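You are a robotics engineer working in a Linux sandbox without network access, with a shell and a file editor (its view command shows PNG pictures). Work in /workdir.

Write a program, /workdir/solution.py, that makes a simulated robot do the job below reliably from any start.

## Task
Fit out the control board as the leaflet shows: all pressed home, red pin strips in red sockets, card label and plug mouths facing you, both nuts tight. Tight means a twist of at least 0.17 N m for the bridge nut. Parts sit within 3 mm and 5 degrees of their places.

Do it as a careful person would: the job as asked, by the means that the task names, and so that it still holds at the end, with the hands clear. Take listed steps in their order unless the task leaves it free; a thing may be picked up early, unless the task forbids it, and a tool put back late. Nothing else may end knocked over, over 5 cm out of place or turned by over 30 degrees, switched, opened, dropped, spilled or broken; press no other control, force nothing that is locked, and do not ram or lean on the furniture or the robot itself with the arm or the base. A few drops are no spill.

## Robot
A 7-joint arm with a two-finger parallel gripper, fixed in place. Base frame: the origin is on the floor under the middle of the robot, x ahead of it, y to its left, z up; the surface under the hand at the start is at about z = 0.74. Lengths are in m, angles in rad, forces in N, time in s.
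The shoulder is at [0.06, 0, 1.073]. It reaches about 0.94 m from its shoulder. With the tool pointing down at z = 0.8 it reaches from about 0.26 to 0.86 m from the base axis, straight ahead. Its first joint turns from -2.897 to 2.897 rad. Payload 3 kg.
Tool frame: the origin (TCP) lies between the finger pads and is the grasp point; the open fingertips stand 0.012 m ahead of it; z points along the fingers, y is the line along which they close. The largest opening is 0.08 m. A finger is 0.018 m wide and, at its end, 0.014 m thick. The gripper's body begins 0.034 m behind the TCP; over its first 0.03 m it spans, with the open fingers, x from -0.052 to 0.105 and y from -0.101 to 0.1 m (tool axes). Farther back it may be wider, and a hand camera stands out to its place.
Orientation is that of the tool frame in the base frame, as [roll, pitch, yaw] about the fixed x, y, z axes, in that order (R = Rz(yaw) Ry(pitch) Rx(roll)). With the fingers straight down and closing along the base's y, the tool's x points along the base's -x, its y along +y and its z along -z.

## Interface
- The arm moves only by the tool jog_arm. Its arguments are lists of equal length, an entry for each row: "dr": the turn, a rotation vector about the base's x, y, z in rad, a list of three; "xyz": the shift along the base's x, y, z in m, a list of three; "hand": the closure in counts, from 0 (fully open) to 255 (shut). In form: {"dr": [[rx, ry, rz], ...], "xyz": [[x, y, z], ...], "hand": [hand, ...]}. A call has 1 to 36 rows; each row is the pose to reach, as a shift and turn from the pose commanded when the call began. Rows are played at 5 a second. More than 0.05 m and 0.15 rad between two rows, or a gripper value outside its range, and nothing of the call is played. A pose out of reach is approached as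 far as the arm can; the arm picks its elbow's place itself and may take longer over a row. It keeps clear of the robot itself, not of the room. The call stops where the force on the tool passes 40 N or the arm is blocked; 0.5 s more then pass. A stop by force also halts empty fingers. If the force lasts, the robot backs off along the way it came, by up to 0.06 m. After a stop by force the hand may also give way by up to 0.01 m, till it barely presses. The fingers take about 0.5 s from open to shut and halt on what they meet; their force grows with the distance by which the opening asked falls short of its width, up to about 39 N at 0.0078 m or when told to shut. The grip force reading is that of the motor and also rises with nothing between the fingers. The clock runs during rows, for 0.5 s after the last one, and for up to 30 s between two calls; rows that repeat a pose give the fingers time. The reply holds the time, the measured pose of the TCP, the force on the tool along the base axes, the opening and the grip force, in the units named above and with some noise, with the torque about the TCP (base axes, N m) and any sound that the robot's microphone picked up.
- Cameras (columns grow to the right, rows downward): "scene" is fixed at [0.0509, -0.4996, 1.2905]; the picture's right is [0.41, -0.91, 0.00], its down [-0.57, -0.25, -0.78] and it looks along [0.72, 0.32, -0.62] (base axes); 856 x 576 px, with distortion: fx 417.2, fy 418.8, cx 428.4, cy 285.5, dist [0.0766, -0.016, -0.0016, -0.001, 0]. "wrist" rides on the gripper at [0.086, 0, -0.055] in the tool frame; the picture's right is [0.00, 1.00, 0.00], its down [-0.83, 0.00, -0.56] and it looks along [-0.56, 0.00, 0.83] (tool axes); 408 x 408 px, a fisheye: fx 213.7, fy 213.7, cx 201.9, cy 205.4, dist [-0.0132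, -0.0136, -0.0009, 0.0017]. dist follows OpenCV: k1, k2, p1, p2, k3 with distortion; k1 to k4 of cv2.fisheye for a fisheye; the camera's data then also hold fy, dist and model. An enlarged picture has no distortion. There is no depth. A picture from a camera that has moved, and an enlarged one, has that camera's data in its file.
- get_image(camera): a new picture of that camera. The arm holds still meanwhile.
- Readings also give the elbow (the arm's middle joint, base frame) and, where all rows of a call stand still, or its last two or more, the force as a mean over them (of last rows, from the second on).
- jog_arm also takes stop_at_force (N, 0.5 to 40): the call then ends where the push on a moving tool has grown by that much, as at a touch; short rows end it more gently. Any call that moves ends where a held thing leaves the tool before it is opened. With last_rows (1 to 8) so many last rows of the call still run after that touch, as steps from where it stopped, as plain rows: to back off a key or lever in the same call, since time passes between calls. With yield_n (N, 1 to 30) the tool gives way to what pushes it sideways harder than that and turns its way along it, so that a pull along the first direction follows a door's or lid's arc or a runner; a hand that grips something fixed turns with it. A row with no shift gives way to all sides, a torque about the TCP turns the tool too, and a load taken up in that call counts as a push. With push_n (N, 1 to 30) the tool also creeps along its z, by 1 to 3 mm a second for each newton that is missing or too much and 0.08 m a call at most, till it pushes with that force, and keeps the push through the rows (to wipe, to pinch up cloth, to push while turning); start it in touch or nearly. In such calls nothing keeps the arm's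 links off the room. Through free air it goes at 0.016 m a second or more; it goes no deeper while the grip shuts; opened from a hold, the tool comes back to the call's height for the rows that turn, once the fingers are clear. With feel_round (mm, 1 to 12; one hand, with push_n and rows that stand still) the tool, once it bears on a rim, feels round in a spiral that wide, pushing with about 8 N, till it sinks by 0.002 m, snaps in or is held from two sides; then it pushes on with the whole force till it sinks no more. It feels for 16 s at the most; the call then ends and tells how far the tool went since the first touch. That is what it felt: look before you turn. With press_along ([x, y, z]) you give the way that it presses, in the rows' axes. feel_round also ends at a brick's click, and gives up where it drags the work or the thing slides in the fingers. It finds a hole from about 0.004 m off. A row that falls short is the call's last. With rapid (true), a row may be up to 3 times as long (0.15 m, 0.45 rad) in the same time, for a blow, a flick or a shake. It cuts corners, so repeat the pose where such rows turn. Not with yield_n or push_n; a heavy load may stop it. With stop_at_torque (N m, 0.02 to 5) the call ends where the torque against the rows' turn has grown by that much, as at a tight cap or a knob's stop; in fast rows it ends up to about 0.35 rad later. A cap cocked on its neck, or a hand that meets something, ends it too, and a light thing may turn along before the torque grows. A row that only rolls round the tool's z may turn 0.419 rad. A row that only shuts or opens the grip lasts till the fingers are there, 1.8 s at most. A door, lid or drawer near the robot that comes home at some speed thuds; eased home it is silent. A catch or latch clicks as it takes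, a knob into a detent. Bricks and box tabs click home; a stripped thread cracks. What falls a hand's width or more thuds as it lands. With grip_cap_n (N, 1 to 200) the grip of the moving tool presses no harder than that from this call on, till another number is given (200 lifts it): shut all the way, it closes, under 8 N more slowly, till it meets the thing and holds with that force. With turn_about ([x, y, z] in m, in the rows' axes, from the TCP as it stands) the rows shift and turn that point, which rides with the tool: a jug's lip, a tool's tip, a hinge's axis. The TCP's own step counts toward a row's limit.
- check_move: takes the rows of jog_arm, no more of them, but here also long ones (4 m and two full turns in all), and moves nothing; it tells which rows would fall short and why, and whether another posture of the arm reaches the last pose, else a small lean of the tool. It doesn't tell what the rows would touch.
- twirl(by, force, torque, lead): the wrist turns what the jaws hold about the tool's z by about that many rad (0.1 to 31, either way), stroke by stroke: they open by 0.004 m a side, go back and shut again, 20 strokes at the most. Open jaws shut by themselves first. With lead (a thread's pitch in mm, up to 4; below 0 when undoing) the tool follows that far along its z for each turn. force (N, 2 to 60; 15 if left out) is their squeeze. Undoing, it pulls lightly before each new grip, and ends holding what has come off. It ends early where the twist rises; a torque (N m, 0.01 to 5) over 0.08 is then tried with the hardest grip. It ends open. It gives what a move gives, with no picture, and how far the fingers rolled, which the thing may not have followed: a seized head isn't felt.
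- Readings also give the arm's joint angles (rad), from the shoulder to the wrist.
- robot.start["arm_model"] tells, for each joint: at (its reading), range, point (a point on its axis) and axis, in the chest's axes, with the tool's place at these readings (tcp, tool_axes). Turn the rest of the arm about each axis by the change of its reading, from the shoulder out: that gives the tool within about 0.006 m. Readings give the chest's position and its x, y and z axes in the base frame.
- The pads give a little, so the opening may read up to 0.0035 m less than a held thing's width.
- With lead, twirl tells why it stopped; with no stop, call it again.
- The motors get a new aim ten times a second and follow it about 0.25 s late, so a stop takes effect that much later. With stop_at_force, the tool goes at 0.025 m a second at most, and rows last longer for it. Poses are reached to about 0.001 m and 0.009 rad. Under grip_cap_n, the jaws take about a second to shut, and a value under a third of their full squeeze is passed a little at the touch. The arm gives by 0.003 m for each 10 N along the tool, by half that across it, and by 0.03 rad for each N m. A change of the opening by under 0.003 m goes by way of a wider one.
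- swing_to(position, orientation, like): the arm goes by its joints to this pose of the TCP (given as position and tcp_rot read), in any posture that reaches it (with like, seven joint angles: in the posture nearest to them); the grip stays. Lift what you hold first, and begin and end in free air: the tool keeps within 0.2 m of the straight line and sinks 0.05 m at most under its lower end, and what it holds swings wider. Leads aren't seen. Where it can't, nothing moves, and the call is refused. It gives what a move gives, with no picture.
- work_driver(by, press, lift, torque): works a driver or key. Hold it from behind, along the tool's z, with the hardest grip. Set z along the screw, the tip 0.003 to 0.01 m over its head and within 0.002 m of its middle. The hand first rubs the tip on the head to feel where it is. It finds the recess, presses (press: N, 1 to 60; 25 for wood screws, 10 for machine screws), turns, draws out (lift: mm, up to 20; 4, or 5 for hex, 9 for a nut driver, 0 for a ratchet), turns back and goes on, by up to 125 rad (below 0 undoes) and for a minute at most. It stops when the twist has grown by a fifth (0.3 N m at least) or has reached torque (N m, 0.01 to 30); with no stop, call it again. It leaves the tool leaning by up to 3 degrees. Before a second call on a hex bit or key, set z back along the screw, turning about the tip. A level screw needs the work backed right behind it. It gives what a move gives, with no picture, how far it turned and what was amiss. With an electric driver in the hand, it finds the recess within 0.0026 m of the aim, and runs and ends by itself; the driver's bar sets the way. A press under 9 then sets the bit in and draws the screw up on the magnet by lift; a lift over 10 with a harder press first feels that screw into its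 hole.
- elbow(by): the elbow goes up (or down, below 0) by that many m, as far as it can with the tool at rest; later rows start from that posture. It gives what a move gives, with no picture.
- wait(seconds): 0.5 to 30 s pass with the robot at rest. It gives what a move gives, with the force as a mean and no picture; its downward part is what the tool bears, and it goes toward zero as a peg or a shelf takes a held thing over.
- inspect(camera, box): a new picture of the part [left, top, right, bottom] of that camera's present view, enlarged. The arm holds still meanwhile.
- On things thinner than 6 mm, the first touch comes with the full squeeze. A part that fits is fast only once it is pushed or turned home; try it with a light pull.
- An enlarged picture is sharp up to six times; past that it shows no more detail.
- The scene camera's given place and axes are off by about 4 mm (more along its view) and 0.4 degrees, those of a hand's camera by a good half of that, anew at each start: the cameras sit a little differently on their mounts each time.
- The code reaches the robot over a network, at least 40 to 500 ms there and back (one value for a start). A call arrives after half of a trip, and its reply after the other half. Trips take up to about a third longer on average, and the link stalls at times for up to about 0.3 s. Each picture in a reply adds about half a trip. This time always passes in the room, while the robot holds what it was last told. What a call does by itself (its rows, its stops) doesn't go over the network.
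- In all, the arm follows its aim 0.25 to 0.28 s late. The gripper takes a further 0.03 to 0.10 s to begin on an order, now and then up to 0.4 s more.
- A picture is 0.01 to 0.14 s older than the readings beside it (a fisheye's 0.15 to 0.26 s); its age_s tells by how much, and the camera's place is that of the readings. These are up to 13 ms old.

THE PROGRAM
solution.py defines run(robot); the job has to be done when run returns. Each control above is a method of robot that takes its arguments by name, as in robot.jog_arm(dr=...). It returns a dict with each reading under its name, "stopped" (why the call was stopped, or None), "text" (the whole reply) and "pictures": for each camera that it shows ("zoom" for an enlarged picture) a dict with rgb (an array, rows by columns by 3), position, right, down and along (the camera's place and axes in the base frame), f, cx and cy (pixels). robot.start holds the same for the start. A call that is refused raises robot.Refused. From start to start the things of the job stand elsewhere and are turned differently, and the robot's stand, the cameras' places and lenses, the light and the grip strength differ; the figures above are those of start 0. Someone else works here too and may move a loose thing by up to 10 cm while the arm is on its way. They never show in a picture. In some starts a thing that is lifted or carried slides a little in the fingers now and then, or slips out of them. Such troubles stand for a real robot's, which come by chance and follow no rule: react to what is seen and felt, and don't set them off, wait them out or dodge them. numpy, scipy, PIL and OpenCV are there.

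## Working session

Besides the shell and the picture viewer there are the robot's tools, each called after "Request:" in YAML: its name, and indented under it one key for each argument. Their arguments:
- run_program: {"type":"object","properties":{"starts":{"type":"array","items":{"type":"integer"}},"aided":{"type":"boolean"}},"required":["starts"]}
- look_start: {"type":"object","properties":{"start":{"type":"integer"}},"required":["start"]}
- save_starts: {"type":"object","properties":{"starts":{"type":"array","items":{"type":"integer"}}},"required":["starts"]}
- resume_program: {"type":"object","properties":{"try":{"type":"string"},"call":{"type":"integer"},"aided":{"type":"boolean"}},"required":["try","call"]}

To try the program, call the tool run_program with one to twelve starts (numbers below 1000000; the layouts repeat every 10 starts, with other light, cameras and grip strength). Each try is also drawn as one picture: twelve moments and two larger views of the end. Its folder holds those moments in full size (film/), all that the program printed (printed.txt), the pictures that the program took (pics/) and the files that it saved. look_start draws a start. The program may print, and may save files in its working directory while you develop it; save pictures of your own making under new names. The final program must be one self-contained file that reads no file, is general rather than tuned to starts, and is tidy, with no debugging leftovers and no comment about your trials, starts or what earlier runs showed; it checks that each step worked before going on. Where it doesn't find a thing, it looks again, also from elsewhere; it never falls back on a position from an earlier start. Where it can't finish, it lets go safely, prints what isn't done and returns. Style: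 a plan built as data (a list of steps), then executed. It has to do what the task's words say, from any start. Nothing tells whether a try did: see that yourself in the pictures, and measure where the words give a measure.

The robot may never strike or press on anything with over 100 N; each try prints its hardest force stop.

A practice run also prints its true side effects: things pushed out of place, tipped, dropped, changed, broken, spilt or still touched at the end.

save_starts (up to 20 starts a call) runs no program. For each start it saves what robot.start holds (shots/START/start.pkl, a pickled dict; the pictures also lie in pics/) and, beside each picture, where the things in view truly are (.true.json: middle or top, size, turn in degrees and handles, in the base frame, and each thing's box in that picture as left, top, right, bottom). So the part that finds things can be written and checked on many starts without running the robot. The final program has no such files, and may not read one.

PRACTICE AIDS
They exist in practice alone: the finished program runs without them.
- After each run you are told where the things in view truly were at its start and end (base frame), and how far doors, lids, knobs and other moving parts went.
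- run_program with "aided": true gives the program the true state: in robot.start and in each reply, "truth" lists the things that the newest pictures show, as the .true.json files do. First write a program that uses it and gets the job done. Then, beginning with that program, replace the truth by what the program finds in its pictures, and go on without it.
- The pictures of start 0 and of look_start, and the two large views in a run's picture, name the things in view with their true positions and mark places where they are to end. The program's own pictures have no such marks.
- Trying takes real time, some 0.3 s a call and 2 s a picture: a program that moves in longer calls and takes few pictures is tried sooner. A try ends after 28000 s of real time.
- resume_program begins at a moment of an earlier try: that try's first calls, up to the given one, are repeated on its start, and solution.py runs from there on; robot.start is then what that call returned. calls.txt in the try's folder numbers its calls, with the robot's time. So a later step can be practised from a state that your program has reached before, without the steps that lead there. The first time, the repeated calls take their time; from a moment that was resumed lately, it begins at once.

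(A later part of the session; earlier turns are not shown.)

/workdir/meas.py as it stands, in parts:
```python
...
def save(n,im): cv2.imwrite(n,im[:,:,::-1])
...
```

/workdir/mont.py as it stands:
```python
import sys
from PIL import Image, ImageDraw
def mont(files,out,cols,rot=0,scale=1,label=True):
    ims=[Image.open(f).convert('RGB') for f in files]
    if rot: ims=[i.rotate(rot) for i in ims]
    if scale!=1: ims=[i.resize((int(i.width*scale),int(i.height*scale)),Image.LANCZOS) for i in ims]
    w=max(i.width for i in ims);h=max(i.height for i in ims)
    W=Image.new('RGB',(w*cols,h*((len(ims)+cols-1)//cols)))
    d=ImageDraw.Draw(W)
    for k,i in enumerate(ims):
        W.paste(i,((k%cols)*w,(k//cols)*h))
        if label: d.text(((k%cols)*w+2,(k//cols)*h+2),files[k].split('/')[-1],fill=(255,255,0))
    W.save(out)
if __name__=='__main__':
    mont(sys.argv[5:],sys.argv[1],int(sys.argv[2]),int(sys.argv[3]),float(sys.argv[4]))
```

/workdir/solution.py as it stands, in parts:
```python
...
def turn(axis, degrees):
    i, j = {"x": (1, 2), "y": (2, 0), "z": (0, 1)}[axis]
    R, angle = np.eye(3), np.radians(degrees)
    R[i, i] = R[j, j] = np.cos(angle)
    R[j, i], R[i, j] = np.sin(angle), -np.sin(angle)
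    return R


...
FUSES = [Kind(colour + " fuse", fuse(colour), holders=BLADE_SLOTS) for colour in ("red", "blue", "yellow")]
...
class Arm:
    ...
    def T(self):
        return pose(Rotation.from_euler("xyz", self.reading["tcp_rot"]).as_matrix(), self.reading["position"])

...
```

Request:
run_program:
  starts: [146,147,148,149,150,151,152,153]

```text
start 146: the program ran to its end; ended at 2168 s after 1005 calls; force stops 0; side effects: none; picture: runs/043_start146/film.png
truly, at the start (base frame, m): control board middle [0.519, -0.033, 0.77], turned 4.0 degrees; fan bridge middle [0.506, 0.215, 0.754], turned -89.0 degrees; blue stepper driver middle [0.83, 0.311, 0.751], turned 131.0 degrees; blue stepper driver middle [0.742, -0.008, 0.751], turned 14.0 degrees; blue stepper driver middle [0.749, 0.114, 0.751], turned -155.0 degrees; blue stepper driver middle [0.718, 0.166, 0.757], turned -22.0 degrees; gold stepper driver middle [0.594, 0.234, 0.755], turned -134.0 degrees; gold stepper driver middle [0.622, 0.375, 0.755], turned -173.0 degrees; red fuse middle [0.719, 0.051, 0.742], turned 98.0 degrees; blue fuse middle [0.767, -0.245, 0.742], turned -173.0 degrees; yellow fuse middle [0.718, -0.147, 0.742], turned -94.0 degrees; terminal plug middle [0.523, -0.38, 0.755], turned -57.0 degrees; terminal plug middle [0.659, 0.08, 0.751], turned -112.0 degrees; terminal plug middle [0.667, -0.307, 0.755], turned 176.0 degrees; plug-in relay middle [0.64, 0.125, 0.755], turned -41.0 degrees; radio module middle [0.512, -0.236, 0.753], turned 104.0 degrees
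truly, at the end (base frame, m): control board middle [0.518, -0.033, 0.77], turned 3.0 degrees; fan bridge middle [0.516, 0.008, 0.79], turned -177.0 degrees; blue stepper driver middle [0.531, 0.008, 0.765], turned 3.0 degrees; blue stepper driver middle [0.441, 0.003, 0.765], turned 3.0 degrees; blue stepper driver middle [0.501, 0.007, 0.765], turned 3.0 degrees; blue stepper driver middle [0.471, 0.005, 0.765], turned 3.0 degrees; gold stepper driver middle [0.561, 0.01, 0.765], turned 3.0 degrees; gold stepper driver middle [0.591, 0.012, 0.765], turned 3.0 degrees; red fuse middle [0.429, -0.042, 0.764], turned -177.0 degrees; blue fuse middle [0.463, -0.04, 0.764], turned -177.0 degrees; yellow fuse middle [0.497, -0.038, 0.764], turned -177.0 degrees; terminal plug middle [0.499, -0.08, 0.764], turned 3.0 degrees; terminal plug middle [0.465, -0.082, 0.764], turned 3.0 degrees; terminal plug middle [0.431, -0.084, 0.764], turned 4.0 degrees; plug-in relay middle [0.537, -0.075, 0.768], turned 3.0 degrees; radio module middle [0.576, -0.071, 0.763], turned 4.0 degrees
The board is fitted out.

start 147: the program ran to its end; ended at 2810 s after 1265 calls; force stops 0; side effects: none; picture: runs/043_start147/film.png
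truly, at the start (base frame, m): control board middle [0.578, 0.009, 0.77], turned -166.0 degrees; fan bridge middle [0.543, 0.258, 0.76], turned -61.0 degrees; blue stepper driver middle [0.789, 0.334, 0.751], turned 133.0 degrees; blue stepper driver middle [0.722, 0.472, 0.751], turned 33.0 degrees; blue stepper driver middle [0.747, 0.144, 0.751], turned -115.0 degrees; blue stepper driver middle [0.705, 0.373, 0.755], turned 49.0 degrees; gold stepper driver middle [0.609, 0.393, 0.755], turned 2.0 degrees; gold stepper driver middle [0.787, 0.114, 0.751], turned -87.0 degrees; red fuse middle [0.686, -0.184, 0.746], turned -180.0 degrees; blue fuse middle [0.642, -0.353, 0.746], turned -40.0 degrees; yellow fuse middle [0.627, -0.178, 0.746], turned 69.0 degrees; terminal plug middle [0.69, -0.219, 0.755], turned -59.0 degrees; terminal plug middle [0.766, -0.286, 0.755], turned -118.0 degrees; terminal plug middle [0.664, -0.145, 0.751], turned 156.0 degrees; plug-in relay middle [0.684, -0.495, 0.755], turned -116.0 degrees; radio module middle [0.545, -0.178, 0.752], turned -164.0 degrees
truly, at the end (base frame, m): control board middle [0.576, 0.009, 0.77], turned -165.0 degrees; fan bridge middle [0.587, -0.029, 0.79], turned -165.0 degrees; gold stepper driver middle [0.514, -0.048, 0.765], turned -165.0 degrees; red fuse middle [0.663, 0.036, 0.764], turned 15.0 degrees; blue fuse middle [0.63, 0.027, 0.764], turned 15.0 degrees; yellow fuse middle [0.597, 0.019, 0.764], turned 15.0 degrees; terminal plug middle [0.586, 0.059, 0.764], turned -166.0 degrees; terminal plug middle [0.619, 0.068, 0.764], turned -166.0 degrees; terminal plug middle [0.652, 0.076, 0.765], turned -166.0 degrees; plug-in relay middle [0.55, 0.048, 0.768], turned -165.0 degrees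; radio module middle [0.513, 0.036, 0.763], turned -165.0 degrees; memory card middle [0.491, -0.011, 0.768], turned -165.0 degrees; memory stick middle [0.474, 0.03, 0.772], turned -165.0 degrees; bridge nut middle [0.484, -0.056, 0.793], turned 156.0 degrees; bridge nut middle [0.689, -0.003, 0.793], turned -109.0 degrees; control board fittings tray middle [0.653, -0.285, 0.748], turned -90.0 degrees
plug: stopped in row 9: the held thing left the tool; the commanded pose is now the measured one
plug: the board isn't where it was
The board is fitted out.

start 148: the program ran to its end; ended at 2396 s after 956 calls; force stops 0; side effects: none; picture: runs/043_start148/film.png
truly, at the start (base frame, m): control board middle [0.633, 0.094, 0.77], turned -86.0 degrees; fan bridge middle [0.537, 0.381, 0.759], turned -119.0 degrees; blue stepper driver middle [0.747, 0.344, 0.755], turned 68.0 degrees; blue stepper driver middle [0.44, 0.139, 0.751], turned 72.0 degrees; blue stepper driver middle [0.758, 0.146, 0.751], turned 72.0 degrees; blue stepper driver middle [0.765, 0.304, 0.755], turned 114.0 degrees; gold stepper driver middle [0.66, 0.277, 0.755], turned -19.0 degrees; gold stepper driver middle [0.462, 0.234, 0.751], turned 109.0 degrees; red fuse middle [0.551, -0.295, 0.746], turned 98.0 degrees; blue fuse middle [0.703, -0.112, 0.746], turned -119.0 degrees; yellow fuse middle [0.771, 0.107, 0.742], turned 6.0 degrees; terminal plug middle [0.457, -0.095, 0.751], turned -42.0 degrees; terminal plug middle [0.873, -0.23, 0.751], turned 42.0 degrees; terminal plug middle [0.707, -0.357, 0.751], turned 95.0 degrees; plug-in relay middle [0.8, -0.179, 0.755], turned -114.0 degrees; radio module middle [0.41, -0.073, 0.748], turned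 152.0 degrees
truly, at the end (base frame, m): control board middle [0.634, 0.092, 0.77], turned -86.0 degrees; fan bridge middle [0.675, 0.094, 0.79], turned 94.0 degrees; blue stepper driver middle [0.673, 0.11, 0.765], turned -86.0 degrees; blue stepper driver middle [0.669, 0.17, 0.765], turned -86.0 degrees; blue stepper driver middle [0.675, 0.08, 0.765], turned -86.0 degrees; blue stepper driver middle [0.671, 0.14, 0.765], turned -86.0 degrees; gold stepper driver middle [0.679, 0.02, 0.765], turned -86.0 degrees; gold stepper driver middle [0.677, 0.05, 0.765], turned -86.0 degrees; red fuse middle [0.624, 0.182, 0.764], turned 94.0 degrees; blue fuse middle [0.626, 0.148, 0.764], turned 94.0 degrees; yellow fuse middle [0.629, 0.114, 0.764], turned 94.0 degrees; terminal plug middle [0.582, 0.179, 0.764], turned -86.0 degrees; terminal plug middle [0.587, 0.111, 0.764], turned -86.0 degrees; terminal plug middle [0.585, 0.145, 0.764], turned -86.0 degrees; plug-in relay middle [0.591, 0.073, 0.768], turned 94.0 degrees; radio module middle [0.596, 0.034, 0.763], turned -86.0 degrees
The board is fitted out.

start 149: the program ran to its end; ended at 2549 s after 1211 calls; force stops 0; side effects: none; picture: runs/043_start149/film.png
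truly, at the start (base frame, m): control board middle [0.661, 0.048, 0.77], turned -90.0 degrees; fan bridge middle [0.469, 0.402, 0.747], turned -98.0 degrees; blue stepper driver middle [0.728, 0.435, 0.755], turned -22.0 degrees; blue stepper driver middle [0.568, 0.357, 0.755], turned 66.0 degrees; blue stepper driver middle [0.66, 0.345, 0.755], turned 91.0 degrees; blue stepper driver middle [0.716, 0.393, 0.755], turned 77.0 degrees; gold stepper driver middle [0.655, 0.383, 0.755], turned 97.0 degrees; gold stepper driver middle [0.495, 0.087, 0.751], turned 136.0 degrees; red fuse middle [0.866, -0.275, 0.742], turned 24.0 degrees; blue fuse middle [0.536, -0.29, 0.75], turned 91.0 degrees; yellow fuse middle [0.695, -0.277, 0.746], turned -83.0 degrees; terminal plug middle [0.618, -0.138, 0.755], turned -69.0 degrees; terminal plug middle [0.559, 0.055, 0.751], turned 92.0 degrees; terminal plug middle [0.771, -0.076, 0.751], turned 61.0 degrees; plug-in relay middle [0.508, -0.131, 0.755], turned 153.0 degrees; radio module middle [0.746, -0.388, 0.75], turned -4.0 degrees
truly, at the end (base frame, m): control board middle [0.662, 0.047, 0.77], turned -89.0 degrees; fan bridge middle [0.703, 0.047, 0.79], turned -89.0 degrees; blue stepper driver middle [0.702, 0.093, 0.765], turned -89.0 degrees; gold stepper driver middle [0.703, 0.003, 0.765], turned -89.0 degrees; red fuse middle [0.657, 0.138, 0.764], turned -89.0 degrees; blue fuse middle [0.658, 0.103, 0.764], turned 91.0 degrees; yellow fuse middle [0.658, 0.069, 0.764], turned 91.0 degrees; terminal plug middle [0.615, 0.136, 0.764], turned -90.0 degrees; terminal plug middle [0.616, 0.103, 0.764], turned -89.0 degrees; terminal plug middle [0.616, 0.069, 0.764], turned -90.0 degrees; plug-in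 relay middle [0.618, 0.03, 0.768], turned -89.0 degrees; radio module middle [0.621, -0.008, 0.762], turned -89.0 degrees; memory card middle [0.661, -0.041, 0.768], turned -89.0 degrees; memory stick middle [0.617, -0.047, 0.772], turned -90.0 degrees; bridge nut middle [0.703, -0.059, 0.793], turned 140.0 degrees; bridge nut middle [0.701, 0.153, 0.793], turned -129.0 degrees
blue driver: the blue driver isn't where it was
gold driver: stopped in row 13: the held thing left the tool; the commanded pose is now the measured one
fan bridge: stopped in row 8: the held thing left the tool; the commanded pose is now the measured one
The board is fitted out.

start 150: the program ran to its end; ended at 2949 s after 1232 calls; force stops 0; side effects: none; picture: runs/043_start150/film.png
truly, at the start (base frame, m): control board middle [0.656, 0.012, 0.77], turned -86.0 degrees; fan bridge middle [0.581, 0.283, 0.761], turned -90.0 degrees; blue stepper driver middle [0.41, 0.199, 0.751], turned -41.0 degrees; blue stepper driver middle [0.881, 0.336, 0.751], turned 78.0 degrees; blue stepper driver middle [0.473, 0.019, 0.751], turned 152.0 degrees; blue stepper driver middle [0.634, 0.207, 0.755], turned 162.0 degrees; gold stepper driver middle [0.433, 0.237, 0.751], turned 89.0 degrees; gold stepper driver middle [0.865, 0.287, 0.751], turned -120.0 degrees; red fuse middle [0.48, -0.031, 0.742], turned 152.0 degrees; blue fuse middle [0.734, -0.468, 0.742], turned -102.0 degrees; yellow fuse middle [0.723, -0.147, 0.742], turned 52.0 degrees; terminal plug middle [0.549, -0.486, 0.751], turned 134.0 degrees; terminal plug middle [0.851, -0.255, 0.751], turned 130.0 degrees; terminal plug middle [0.556, -0.205, 0.755], turned 89.0 degrees; plug-in relay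 middle [0.441, -0.206, 0.755], turned 69.0 degrees; radio module middle [0.523, 0.099, 0.748], turned -159.0 degrees
truly, at the end (base frame, m): control board middle [0.653, 0.01, 0.77], turned -86.0 degrees; fan bridge middle [0.692, 0.013, 0.79], turned 94.0 degrees; blue stepper driver middle [0.69, 0.057, 0.765], turned -86.0 degrees; blue stepper driver middle [0.694, -0.003, 0.765], turned -86.0 degrees; blue stepper driver middle [0.688, 0.087, 0.765], turned -86.0 degrees; gold stepper driver middle [0.696, -0.033, 0.765], turned -86.0 degrees; red fuse middle [0.643, 0.099, 0.764], turned 94.0 degrees; blue fuse middle [0.646, 0.065, 0.764], turned 94.0 degrees; yellow fuse middle [0.648, 0.032, 0.764], turned 94.0 degrees; terminal plug middle [0.602, 0.097, 0.764], turned -86.0 degrees; terminal plug middle [0.606, 0.028, 0.764], turned -87.0 degrees; terminal plug middle [0.604, 0.063, 0.764], turned -86.0 degrees; plug-in relay middle [0.61, -0.009, 0.768], turned 94.0 degrees; radio module middle [0.615, -0.048, 0.763], turned -86.0 degrees; memory card middle [0.657, -0.079, 0.768], turned -86.0 degrees; memory stick middle [0.613, -0.087, 0.772], turned -86.0 degrees
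red fuse: the board isn't where it was
plug: the plug isn't where it was
memory stick: the memory stick isn't where it was
The board is fitted out.

start 151: the program ran to its end; ended at 2375 s after 1115 calls; force stops 0; side effects: none; picture: runs/043_start151/film.png
truly, at the start (base frame, m): control board middle [0.646, 0.061, 0.77], turned -92.0 degrees; fan bridge middle [0.581, 0.333, 0.761], turned -90.0 degrees; blue stepper driver middle [0.829, 0.296, 0.751], turned 89.0 degrees; blue stepper driver middle [0.768, -0.011, 0.751], turned -17.0 degrees; blue stepper driver middle [0.532, 0.111, 0.751], turned -144.0 degrees; blue stepper driver middle [0.395, 0.245, 0.751], turned 150.0 degrees; gold stepper driver middle [0.754, 0.471, 0.751], turned -13.0 degrees; gold stepper driver middle [0.507, 0.424, 0.75], turned -161.0 degrees; red fuse middle [0.476, -0.273, 0.742], turned -118.0 degrees; blue fuse middle [0.708, -0.241, 0.746], turned -67.0 degrees; yellow fuse middle [0.542, -0.14, 0.746], turned 93.0 degrees; terminal plug middle [0.472, 0.082, 0.751], turned -174.0 degrees; terminal plug middle [0.479, -0.008, 0.751], turned 103.0 degrees; terminal plug middle [0.77, -0.074, 0.751], turned 33.0 degrees; plug-in relay middle [0.79, -0.309, 0.755], turned -64.0 degrees; radio module middle [0.732, -0.42, 0.748], turned -138.0 degrees
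truly, at the end (base frame, m): control board middle [0.646, 0.06, 0.77], turned -91.0 degrees; fan bridge middle [0.685, 0.06, 0.79], turned 89.0 degrees; blue stepper driver middle [0.687, 0.105, 0.765], turned -91.0 degrees; red fuse middle [0.644, 0.151, 0.764], turned 89.0 degrees; blue fuse middle [0.643, 0.117, 0.764], turned 89.0 degrees; yellow fuse middle [0.642, 0.082, 0.764], turned -91.0 degrees; terminal plug middle [0.601, 0.117, 0.764], turned -91.0 degrees; terminal plug middle [0.602, 0.152, 0.764], turned -91.0 degrees; terminal plug middle [0.6, 0.084, 0.764], turned -91.0 degrees; plug-in relay middle [0.601, 0.045, 0.768], turned 89.0 degrees; radio module middle [0.603, 0.006, 0.762], turned -91.0 degrees; memory card middle [0.642, -0.028, 0.768], turned -91.0 degrees; memory stick middle [0.598, -0.033, 0.772], turned -91.0 degrees; bridge nut middle [0.683, -0.046, 0.793], turned 37.0 degrees; bridge nut middle [0.688, 0.165, 0.793], turned 49.0 degrees; control board leaflet middle [0.901, -0.031, 0.873], turned -90.0 degrees
blue driver: stopped in row 13: the held thing left the tool; the commanded pose is now the measured one
blue driver: the blue driver isn't where it was
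The board is fitted out.

start 152: the program ran to its end; ended at 2646 s after 1129 calls; force stops 0; side effects: none; picture: runs/043_start152/film.png
truly, at the start (base frame, m): control board middle [0.648, 0.102, 0.77], turned -95.0 degrees; fan bridge middle [0.5, 0.123, 0.747], turned 84.0 degrees; blue stepper driver middle [0.736, 0.571, 0.751], turned 19.0 degrees; blue stepper driver middle [0.634, 0.526, 0.751], turned 41.0 degrees; blue stepper driver middle [0.736, 0.528, 0.747], turned 179.0 degrees; blue stepper driver middle [0.754, 0.358, 0.755], turned -133.0 degrees; gold stepper driver middle [0.473, 0.296, 0.751], turned 103.0 degrees; gold stepper driver middle [0.667, 0.432, 0.755], turned 131.0 degrees; red fuse middle [0.401, -0.138, 0.742], turned 145.0 degrees; blue fuse middle [0.771, -0.029, 0.742], turned -139.0 degrees; yellow fuse middle [0.553, -0.283, 0.746], turned 146.0 degrees; terminal plug middle [0.674, -0.127, 0.755], turned 44.0 degrees; terminal plug middle [0.82, -0.204, 0.751], turned 180.0 degrees; terminal plug middle [0.776, 0.037, 0.751], turned 35.0 degrees; plug-in relay middle [0.638, -0.38, 0.755], turned -113.0 degrees; radio module middle [0.543, -0.145, 0.752], turned 117.0 degrees
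truly, at the end (base frame, m): control board middle [0.649, 0.101, 0.77], turned -95.0 degrees; fan bridge middle [0.688, 0.097, 0.79], turned 85.0 degrees; blue stepper driver middle [0.69, 0.113, 0.765], turned -95.0 degrees; blue stepper driver middle [0.695, 0.173, 0.765], turned -95.0 degrees; blue stepper driver middle [0.687, 0.083, 0.765], turned -95.0 degrees; blue stepper driver middle [0.692, 0.143, 0.765], turned -95.0 degrees; gold stepper driver middle [0.682, 0.023, 0.765], turned -95.0 degrees; gold stepper driver middle [0.685, 0.053, 0.765], turned -95.0 degrees; red fuse middle [0.652, 0.192, 0.764], turned 85.0 degrees; blue fuse middle [0.65, 0.158, 0.764], turned 85.0 degrees; yellow fuse middle [0.647, 0.124, 0.764], turned 85.0 degrees; terminal plug middle [0.611, 0.195, 0.764], turned -95.0 degrees; terminal plug middle [0.608, 0.161, 0.764], turned -95.0 degrees; terminal plug middle [0.605, 0.127, 0.764], turned -95.0 degrees; plug-in relay middle [0.603, 0.089, 0.768], turned 85.0 degrees; radio module middle [0.602, 0.05, 0.763], turned -95.0 degrees
plug: stopped in row 18: the held thing left the tool; the commanded pose is now the measured one
plug: the plug isn't where it was
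The board is fitted out.

start 153: the program ran to its end; ended at 2130 s after 1038 calls; force stops 0; side effects: none; picture: runs/043_start153/film.png
truly, at the start (base frame, m): control board middle [0.669, -0.003, 0.77], turned -86.0 degrees; fan bridge middle [0.518, 0.321, 0.758], turned -28.0 degrees; blue stepper driver middle [0.555, 0.147, 0.751], turned 0.0 degrees; blue stepper driver middle [0.737, 0.301, 0.758], turned -132.0 degrees; blue stepper driver middle [0.784, 0.09, 0.751], turned -14.0 degrees; blue stepper driver middle [0.675, 0.459, 0.751], turned 69.0 degrees; gold stepper driver middle [0.555, -0.01, 0.751], turned -131.0 degrees; gold stepper driver middle [0.558, 0.107, 0.751], turned 117.0 degrees; red fuse middle [0.624, -0.208, 0.746], turned 70.0 degrees; blue fuse middle [0.451, -0.244, 0.742], turned 139.0 degrees; yellow fuse middle [0.822, -0.304, 0.742], turned -47.0 degrees; terminal plug middle [0.768, -0.228, 0.755], turned -75.0 degrees; terminal plug middle [0.504, -0.305, 0.751], turned -27.0 degrees; terminal plug middle [0.622, -0.249, 0.755], turned 33.0 degrees; plug-in relay middle [0.403, -0.327, 0.755], turned -146.0 degrees; radio module middle [0.633, -0.475, 0.748], turned 4.0 degrees
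truly, at the end (base frame, m): control board middle [0.673, -0.006, 0.77], turned -87.0 degrees; fan bridge middle [0.713, -0.004, 0.79], turned 93.0 degrees; blue stepper driver middle [0.712, 0.012, 0.765], turned -87.0 degrees; blue stepper driver middle [0.714, -0.018, 0.765], turned -87.0 degrees; blue stepper driver middle [0.71, 0.042, 0.765], turned -87.0 degrees; blue stepper driver middle [0.708, 0.072, 0.765], turned -87.0 degrees; gold stepper driver middle [0.716, -0.048, 0.765], turned -87.0 degrees; gold stepper driver middle [0.717, -0.078, 0.765], turned -87.0 degrees; red fuse middle [0.663, 0.084, 0.764], turned 93.0 degrees; blue fuse middle [0.666, 0.05, 0.764], turned 93.0 degrees; yellow fuse middle [0.668, 0.016, 0.764], turned 93.0 degrees; terminal plug middle [0.626, 0.014, 0.764], turned -86.0 degrees; terminal plug middle [0.624, 0.047, 0.764], turned -86.0 degrees; terminal plug middle [0.622, 0.082, 0.764], turned -86.0 degrees; plug-in relay middle [0.63, -0.024, 0.768], turned 93.0 degrees; radio module middle [0.634, -0.063, 0.763], turned -86.0 degrees
blue driver: it is caught in its tray
gold driver: the gold driver isn't where it was
The board is fitted out.
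```

```bash
cd /workdir; ls runs/043_start146 runs/043_start146/film; cmp solution.py <(cat old/src_2302/[0-9]*.py) && echo same; python - <<'E'
import glob,os
from mont import mont
for name,ss in (('/tmp/e1.png',['043_start146','043_start147','043_start148','043_start149','043_start150']),('/tmp/e2.png',['043_start151','043_start152','043_start153','041_start144','041_start145'])):
    fs=[]
    for s in ss:
        f=sorted(glob.glob(f'runs/{s}/pics/*_zoom.png'),key=lambda f:int(os.path.basename(f).split('_')[0]))
        fs+=f[-5:]
    mont(fs,name,5,0,0.72)
E
```

```text
runs/043_start146:
calls.txt
film
film.png
pics
printed.txt
solution.py

runs/043_start146/film:
00_0s.png
01_61s.png
02_110s.png
03_197s.png
04_316s.png
05_492s.png
06_713s.png
07_880s.png
08_1084s.png
09_1407s.png
10_1730s.png
11_2168s.png
same
```

View /tmp/e1.png

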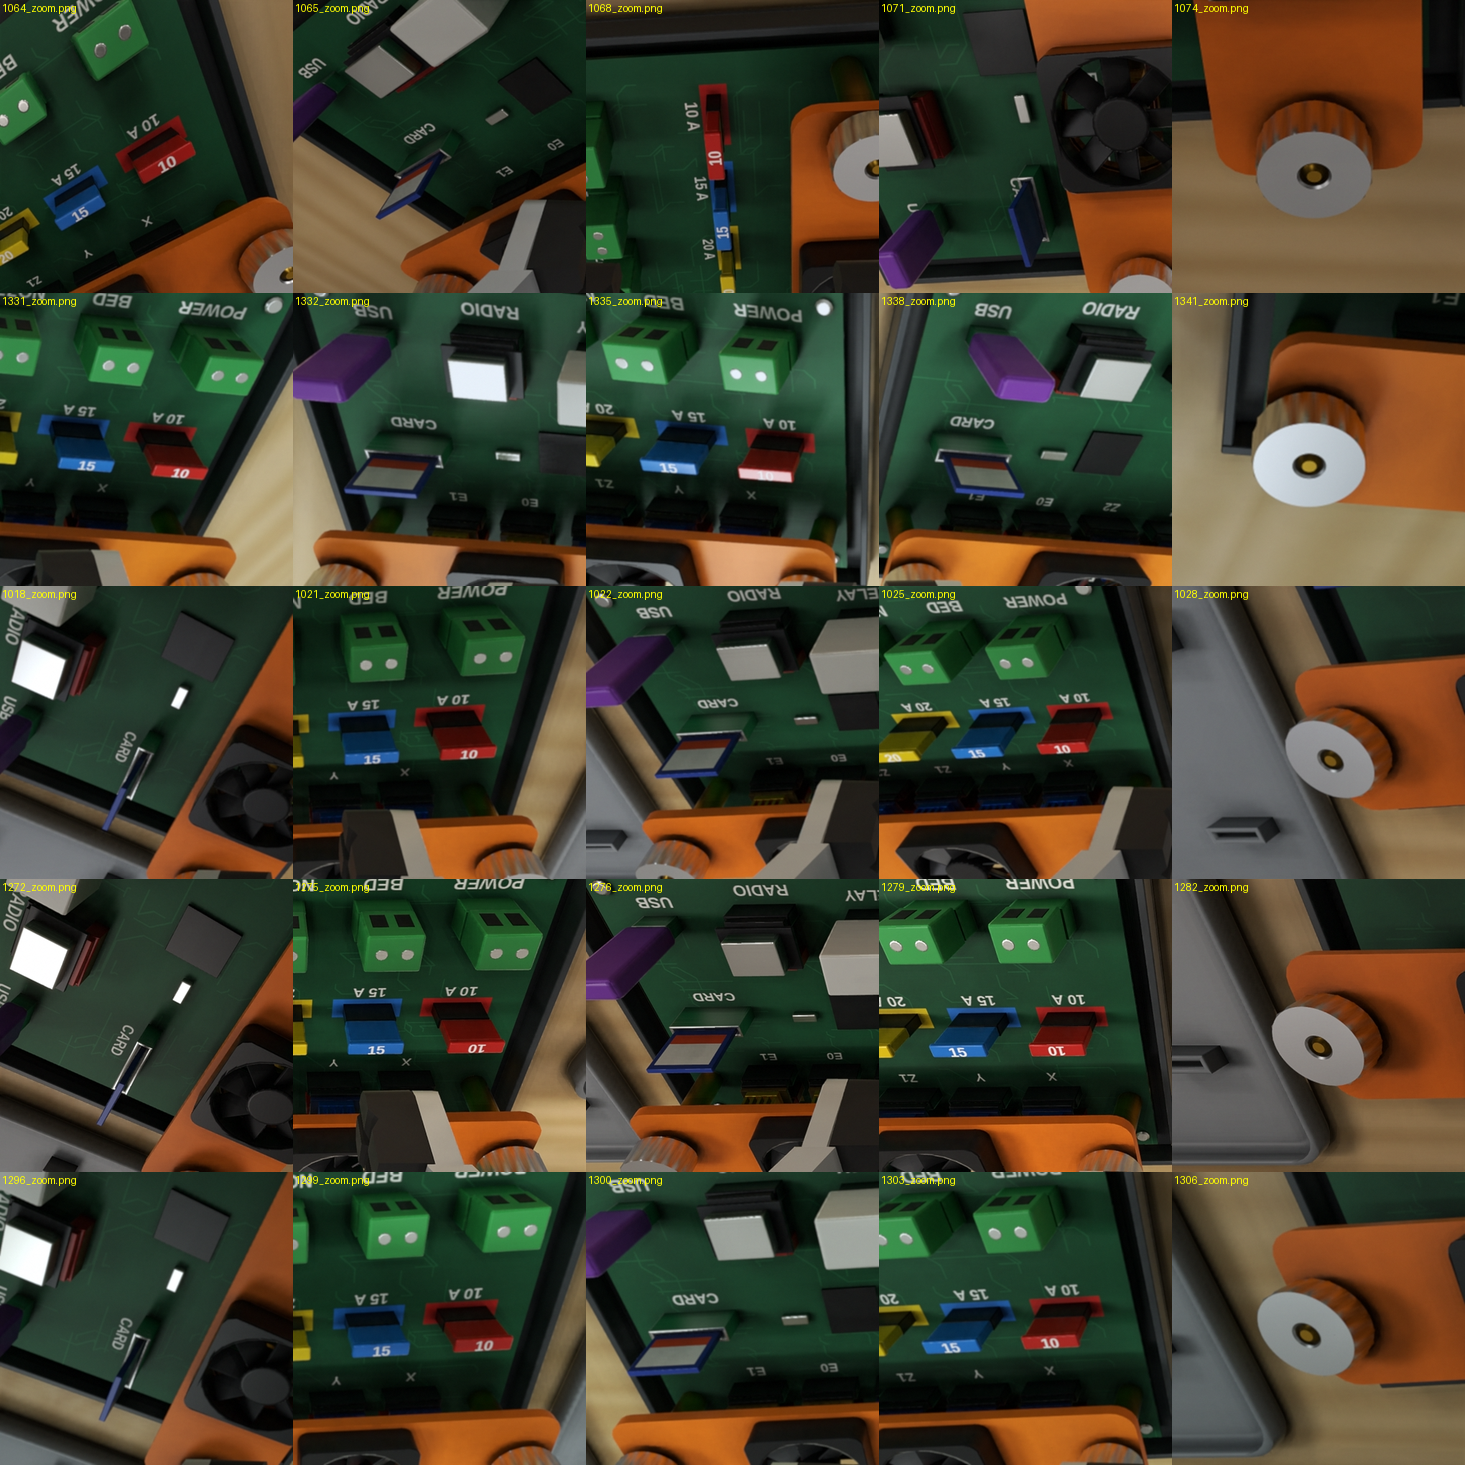

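View /tmp/e2.png

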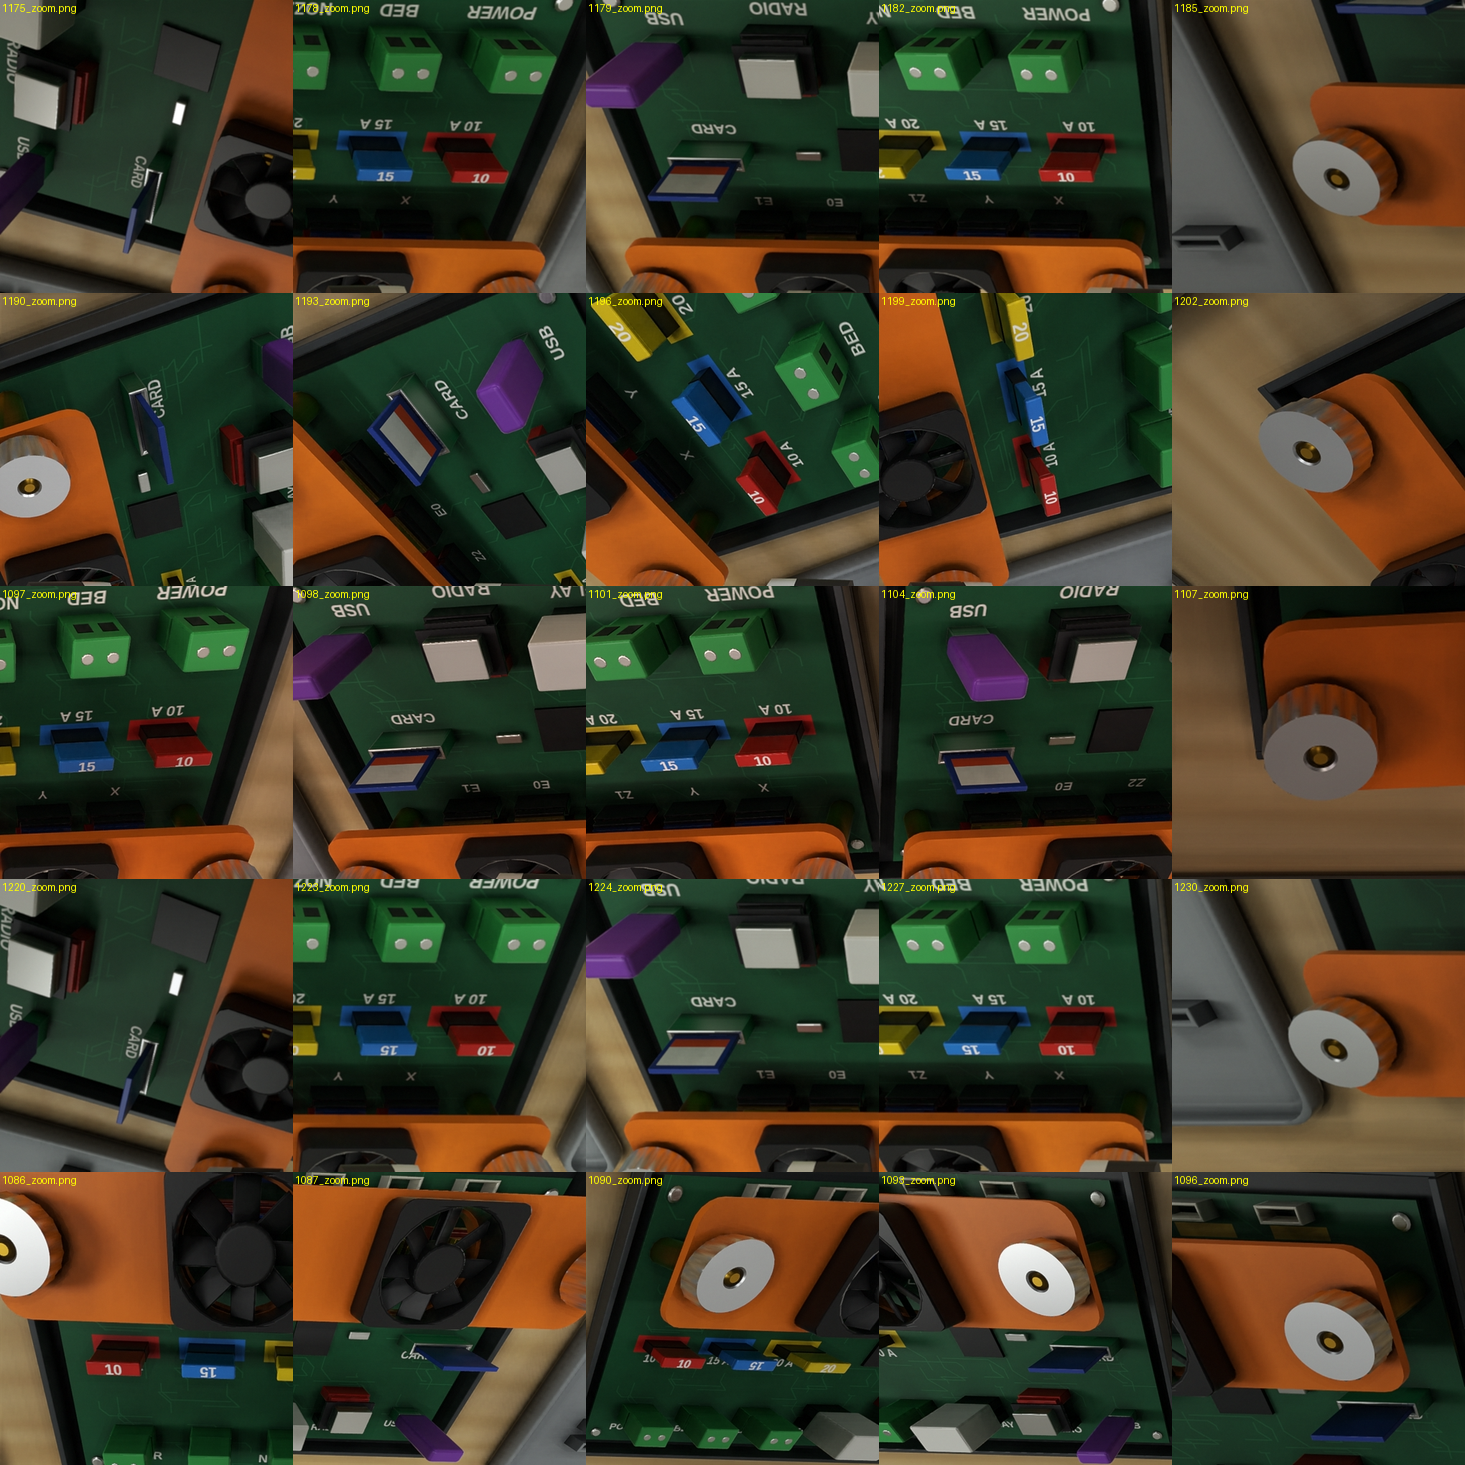

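```bash
cd /workdir; cat > /tmp/chk.py <<'E'
import numpy as np, solution as S
D={146:((.518,-.033,3),"B .516 .008 -177;D .531 .008 3;D .441 .003 3;D .501 .007 3;D .471 .005 3;G .561 .01 3;G .591 .012 3;r .429 -.042 -177;b .463 -.04 -177;y .497 -.038 -177;P .499 -.08 3;P .465 -.082 3;P .431 -.084 4;R .537 -.075 3;W .576 -.071 4"),
147:((.576,.009,-165),"B .587 -.029 -165;G .514 -.048 -165;r .663 .036 15;b .63 .027 15;y .597 .019 15;P .586 .059 -166;P .619 .068 -166;P .652 .076 -166;R .55 .048 -165;W .513 .036 -165;C .491 -.011 -165;U .474 .03 -165;N .484 -.056 0;N .689 -.003 0"),
148:((.634,.092,-86),"B .675 .094 94;D .673 .11 -86;D .669 .17 -86;D .675 .08 -86;D .671 .14 -86;G .679 .02 -86;G .677 .05 -86;r .624 .182 94;b .626 .148 94;y .629 .114 94;P .582 .179 -86;P .587 .111 -86;P .585 .145 -86;R .591 .073 94;W .596 .034 -86"),
149:((.662,.047,-89),"B .703 .047 -89;D .702 .093 -89;G .703 .003 -89;r .657 .138 -89;b .658 .103 91;y .658 .069 91;P .615 .136 -90;P .616 .103 -89;P .616 .069 -90;R .618 .03 -89;W .621 -.008 -89;C .661 -.041 -89;U .617 -.047 -90;N .703 -.059 0;N .701 .153 0"),
150:((.653,.01,-86),"B .692 .013 94;D .69 .057 -86;D .694 -.003 -86;D .688 .087 -86;G .696 -.033 -86;r .643 .099 94;b .646 .065 94;y .648 .032 94;P .602 .097 -86;P .606 .028 -87;P .604 .063 -86;R .61 -.009 94;W .615 -.048 -86;C .657 -.079 -86;U .613 -.087 -86"),
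151:((.646,.06,-91),"B .685 .06 89;D .687 .105 -91;r .644 .151 89;b .643 .117 89;y .642 .082 -91;P .601 .117 -91;P .602 .152 -91;P .6 .084 -91;R .601 .045 89;W .603 .006 -91;C .642 -.028 -91;U .598 -.033 -91;N .683 -.046 0;N .688 .165 0"),
152:((.649,.101,-95),"B .688 .097 85;D .69 .113 -95;D .695 .173 -95;D .687 .083 -95;D .692 .143 -95;G .682 .023 -95;G .685 .053 -95;r .652 .192 85;b .65 .158 85;y .647 .124 85;P .611 .195 -95;P .608 .161 -95;P .605 .127 -95;R .603 .089 85;W .602 .05 -95"),
153:((.673,-.006,-87),"B .713 -.004 93;D .712 .012 -87;D .714 -.018 -87;D .71 .042 -87;D .708 .072 -87;G .716 -.048 -87;G .717 -.078 -87;r .663 .084 93;b .666 .05 93;y .668 .016 93;P .626 .014 -86;P .624 .047 -86;P .622 .082 -86;R .63 -.024 93;W .634 -.063 -86")}
K=dict(B=S.BRIDGE,D=S.BLUE_DRIVER,G=S.GOLD_DRIVER,r=S.FUSES[0],b=S.FUSES[1],y=S.FUSES[2],P=S.PLUG,R=S.RELAY,W=S.RADIO,C=S.CARD,U=S.STICK,N=S.NUT)
for n,((x,y,a),t) in D.items():
    R=S.turn('z',a)[:2,:2]; e=[];r=[]
    for it in t.split(';'):
        k,px,py,pa=it.split(); p=R.T@(np.array([float(px)-x,float(py)-y])*1000)
        e.append(min(np.hypot(p[0]-s.x,p[1]-s.y) for s in S.PLAN if s.kind is K[k]))
        if k!='N': per=360 if K[k].handed else 180; r.append(abs((float(pa)-a+per/2)%per-per/2))
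    print(n,len(e),'parts listed, worst offset %.1f mm, worst turn %d deg'%(max(e),max(r)))
E
PYTHONPATH=/workdir python /tmp/chk.py; python - <<'E'
from PIL import Image
ims=[Image.open(f'/workdir/runs/043_start{s}/film.png').convert('RGB').crop((740,600,1180,1000)) for s in (146,148,150,152,153,147)]
W=Image.new('RGB',(1320,800))
for k,i in enumerate(ims): W.paste(i,((k%3)*440,(k//3)*400))
W.save('/tmp/e3.png')
import glob,os
from mont import mont
fs=[]
for s in (146,148,150,152,153):
    f=sorted(glob.glob(f'/workdir/runs/043_start{s}/pics/*_zoom.png'),key=lambda f:int(os.path.basename(f).split('_')[0]))
    fs+=f[-14:-5]
mont(fs,'/tmp/e4.png',9,0,0.4)
E
for s in 146 147 148 149 150 151 152 153; do echo $s twirls $(grep -c twirl runs/043_start$s/calls.txt); done; cmp solution.py runs/043_start153/solution.py && echo "solution.py is the one that ran"
```

```text
146 twirls 6
147 twirls 6
148 twirls 5
149 twirls 6
150 twirls 6
151 twirls 4
152 twirls 5
153 twirls 4
solution.py is the one that ranTraceback (most recent call last):
  File "/tmp/chk.py", line 1, in <module>
    import numpy as np, solution as S
  File "/workdir/solution.py", line 11, in <module>
    import cv2
ModuleNotFoundError: No module named 'cv2'
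```

View /tmp/e4.png

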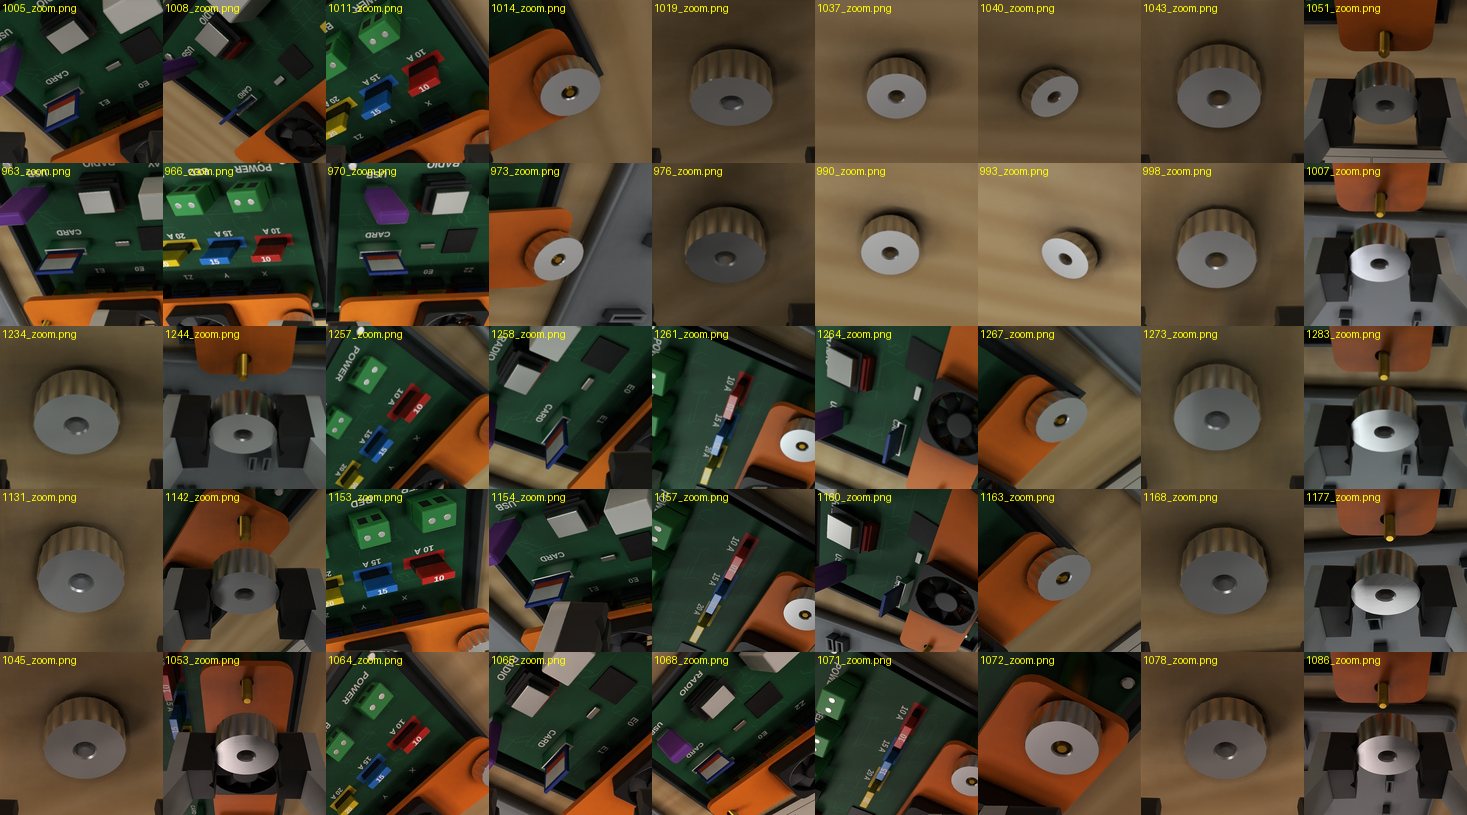

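```bash
cd /workdir; PYTHONPATH=/workdir:$PYTHONPATH python /tmp/chk.py; cat runs/041_start14{4,5}/printed.txt runs/043_start*/printed.txt | grep -c "left the tool"; grep -l "left the tool" runs/041_start14{4,5}/printed.txt runs/043_start*/printed.txt | wc -l; cmp solution.py runs/043_start153/solution.py && echo unchanged
```

```text
146 15 parts listed, worst offset 1.4 mm, worst turn 1 deg
147 14 parts listed, worst offset 1.2 mm, worst turn 1 deg
148 15 parts listed, worst offset 1.4 mm, worst turn 0 deg
149 15 parts listed, worst offset 1.3 mm, worst turn 1 deg
150 15 parts listed, worst offset 1.2 mm, worst turn 1 deg
151 14 parts listed, worst offset 1.3 mm, worst turn 0 deg
152 15 parts listed, worst offset 1.3 mm, worst turn 0 deg
153 15 parts listed, worst offset 1.4 mm, worst turn 1 deg
6
5
unchanged
```

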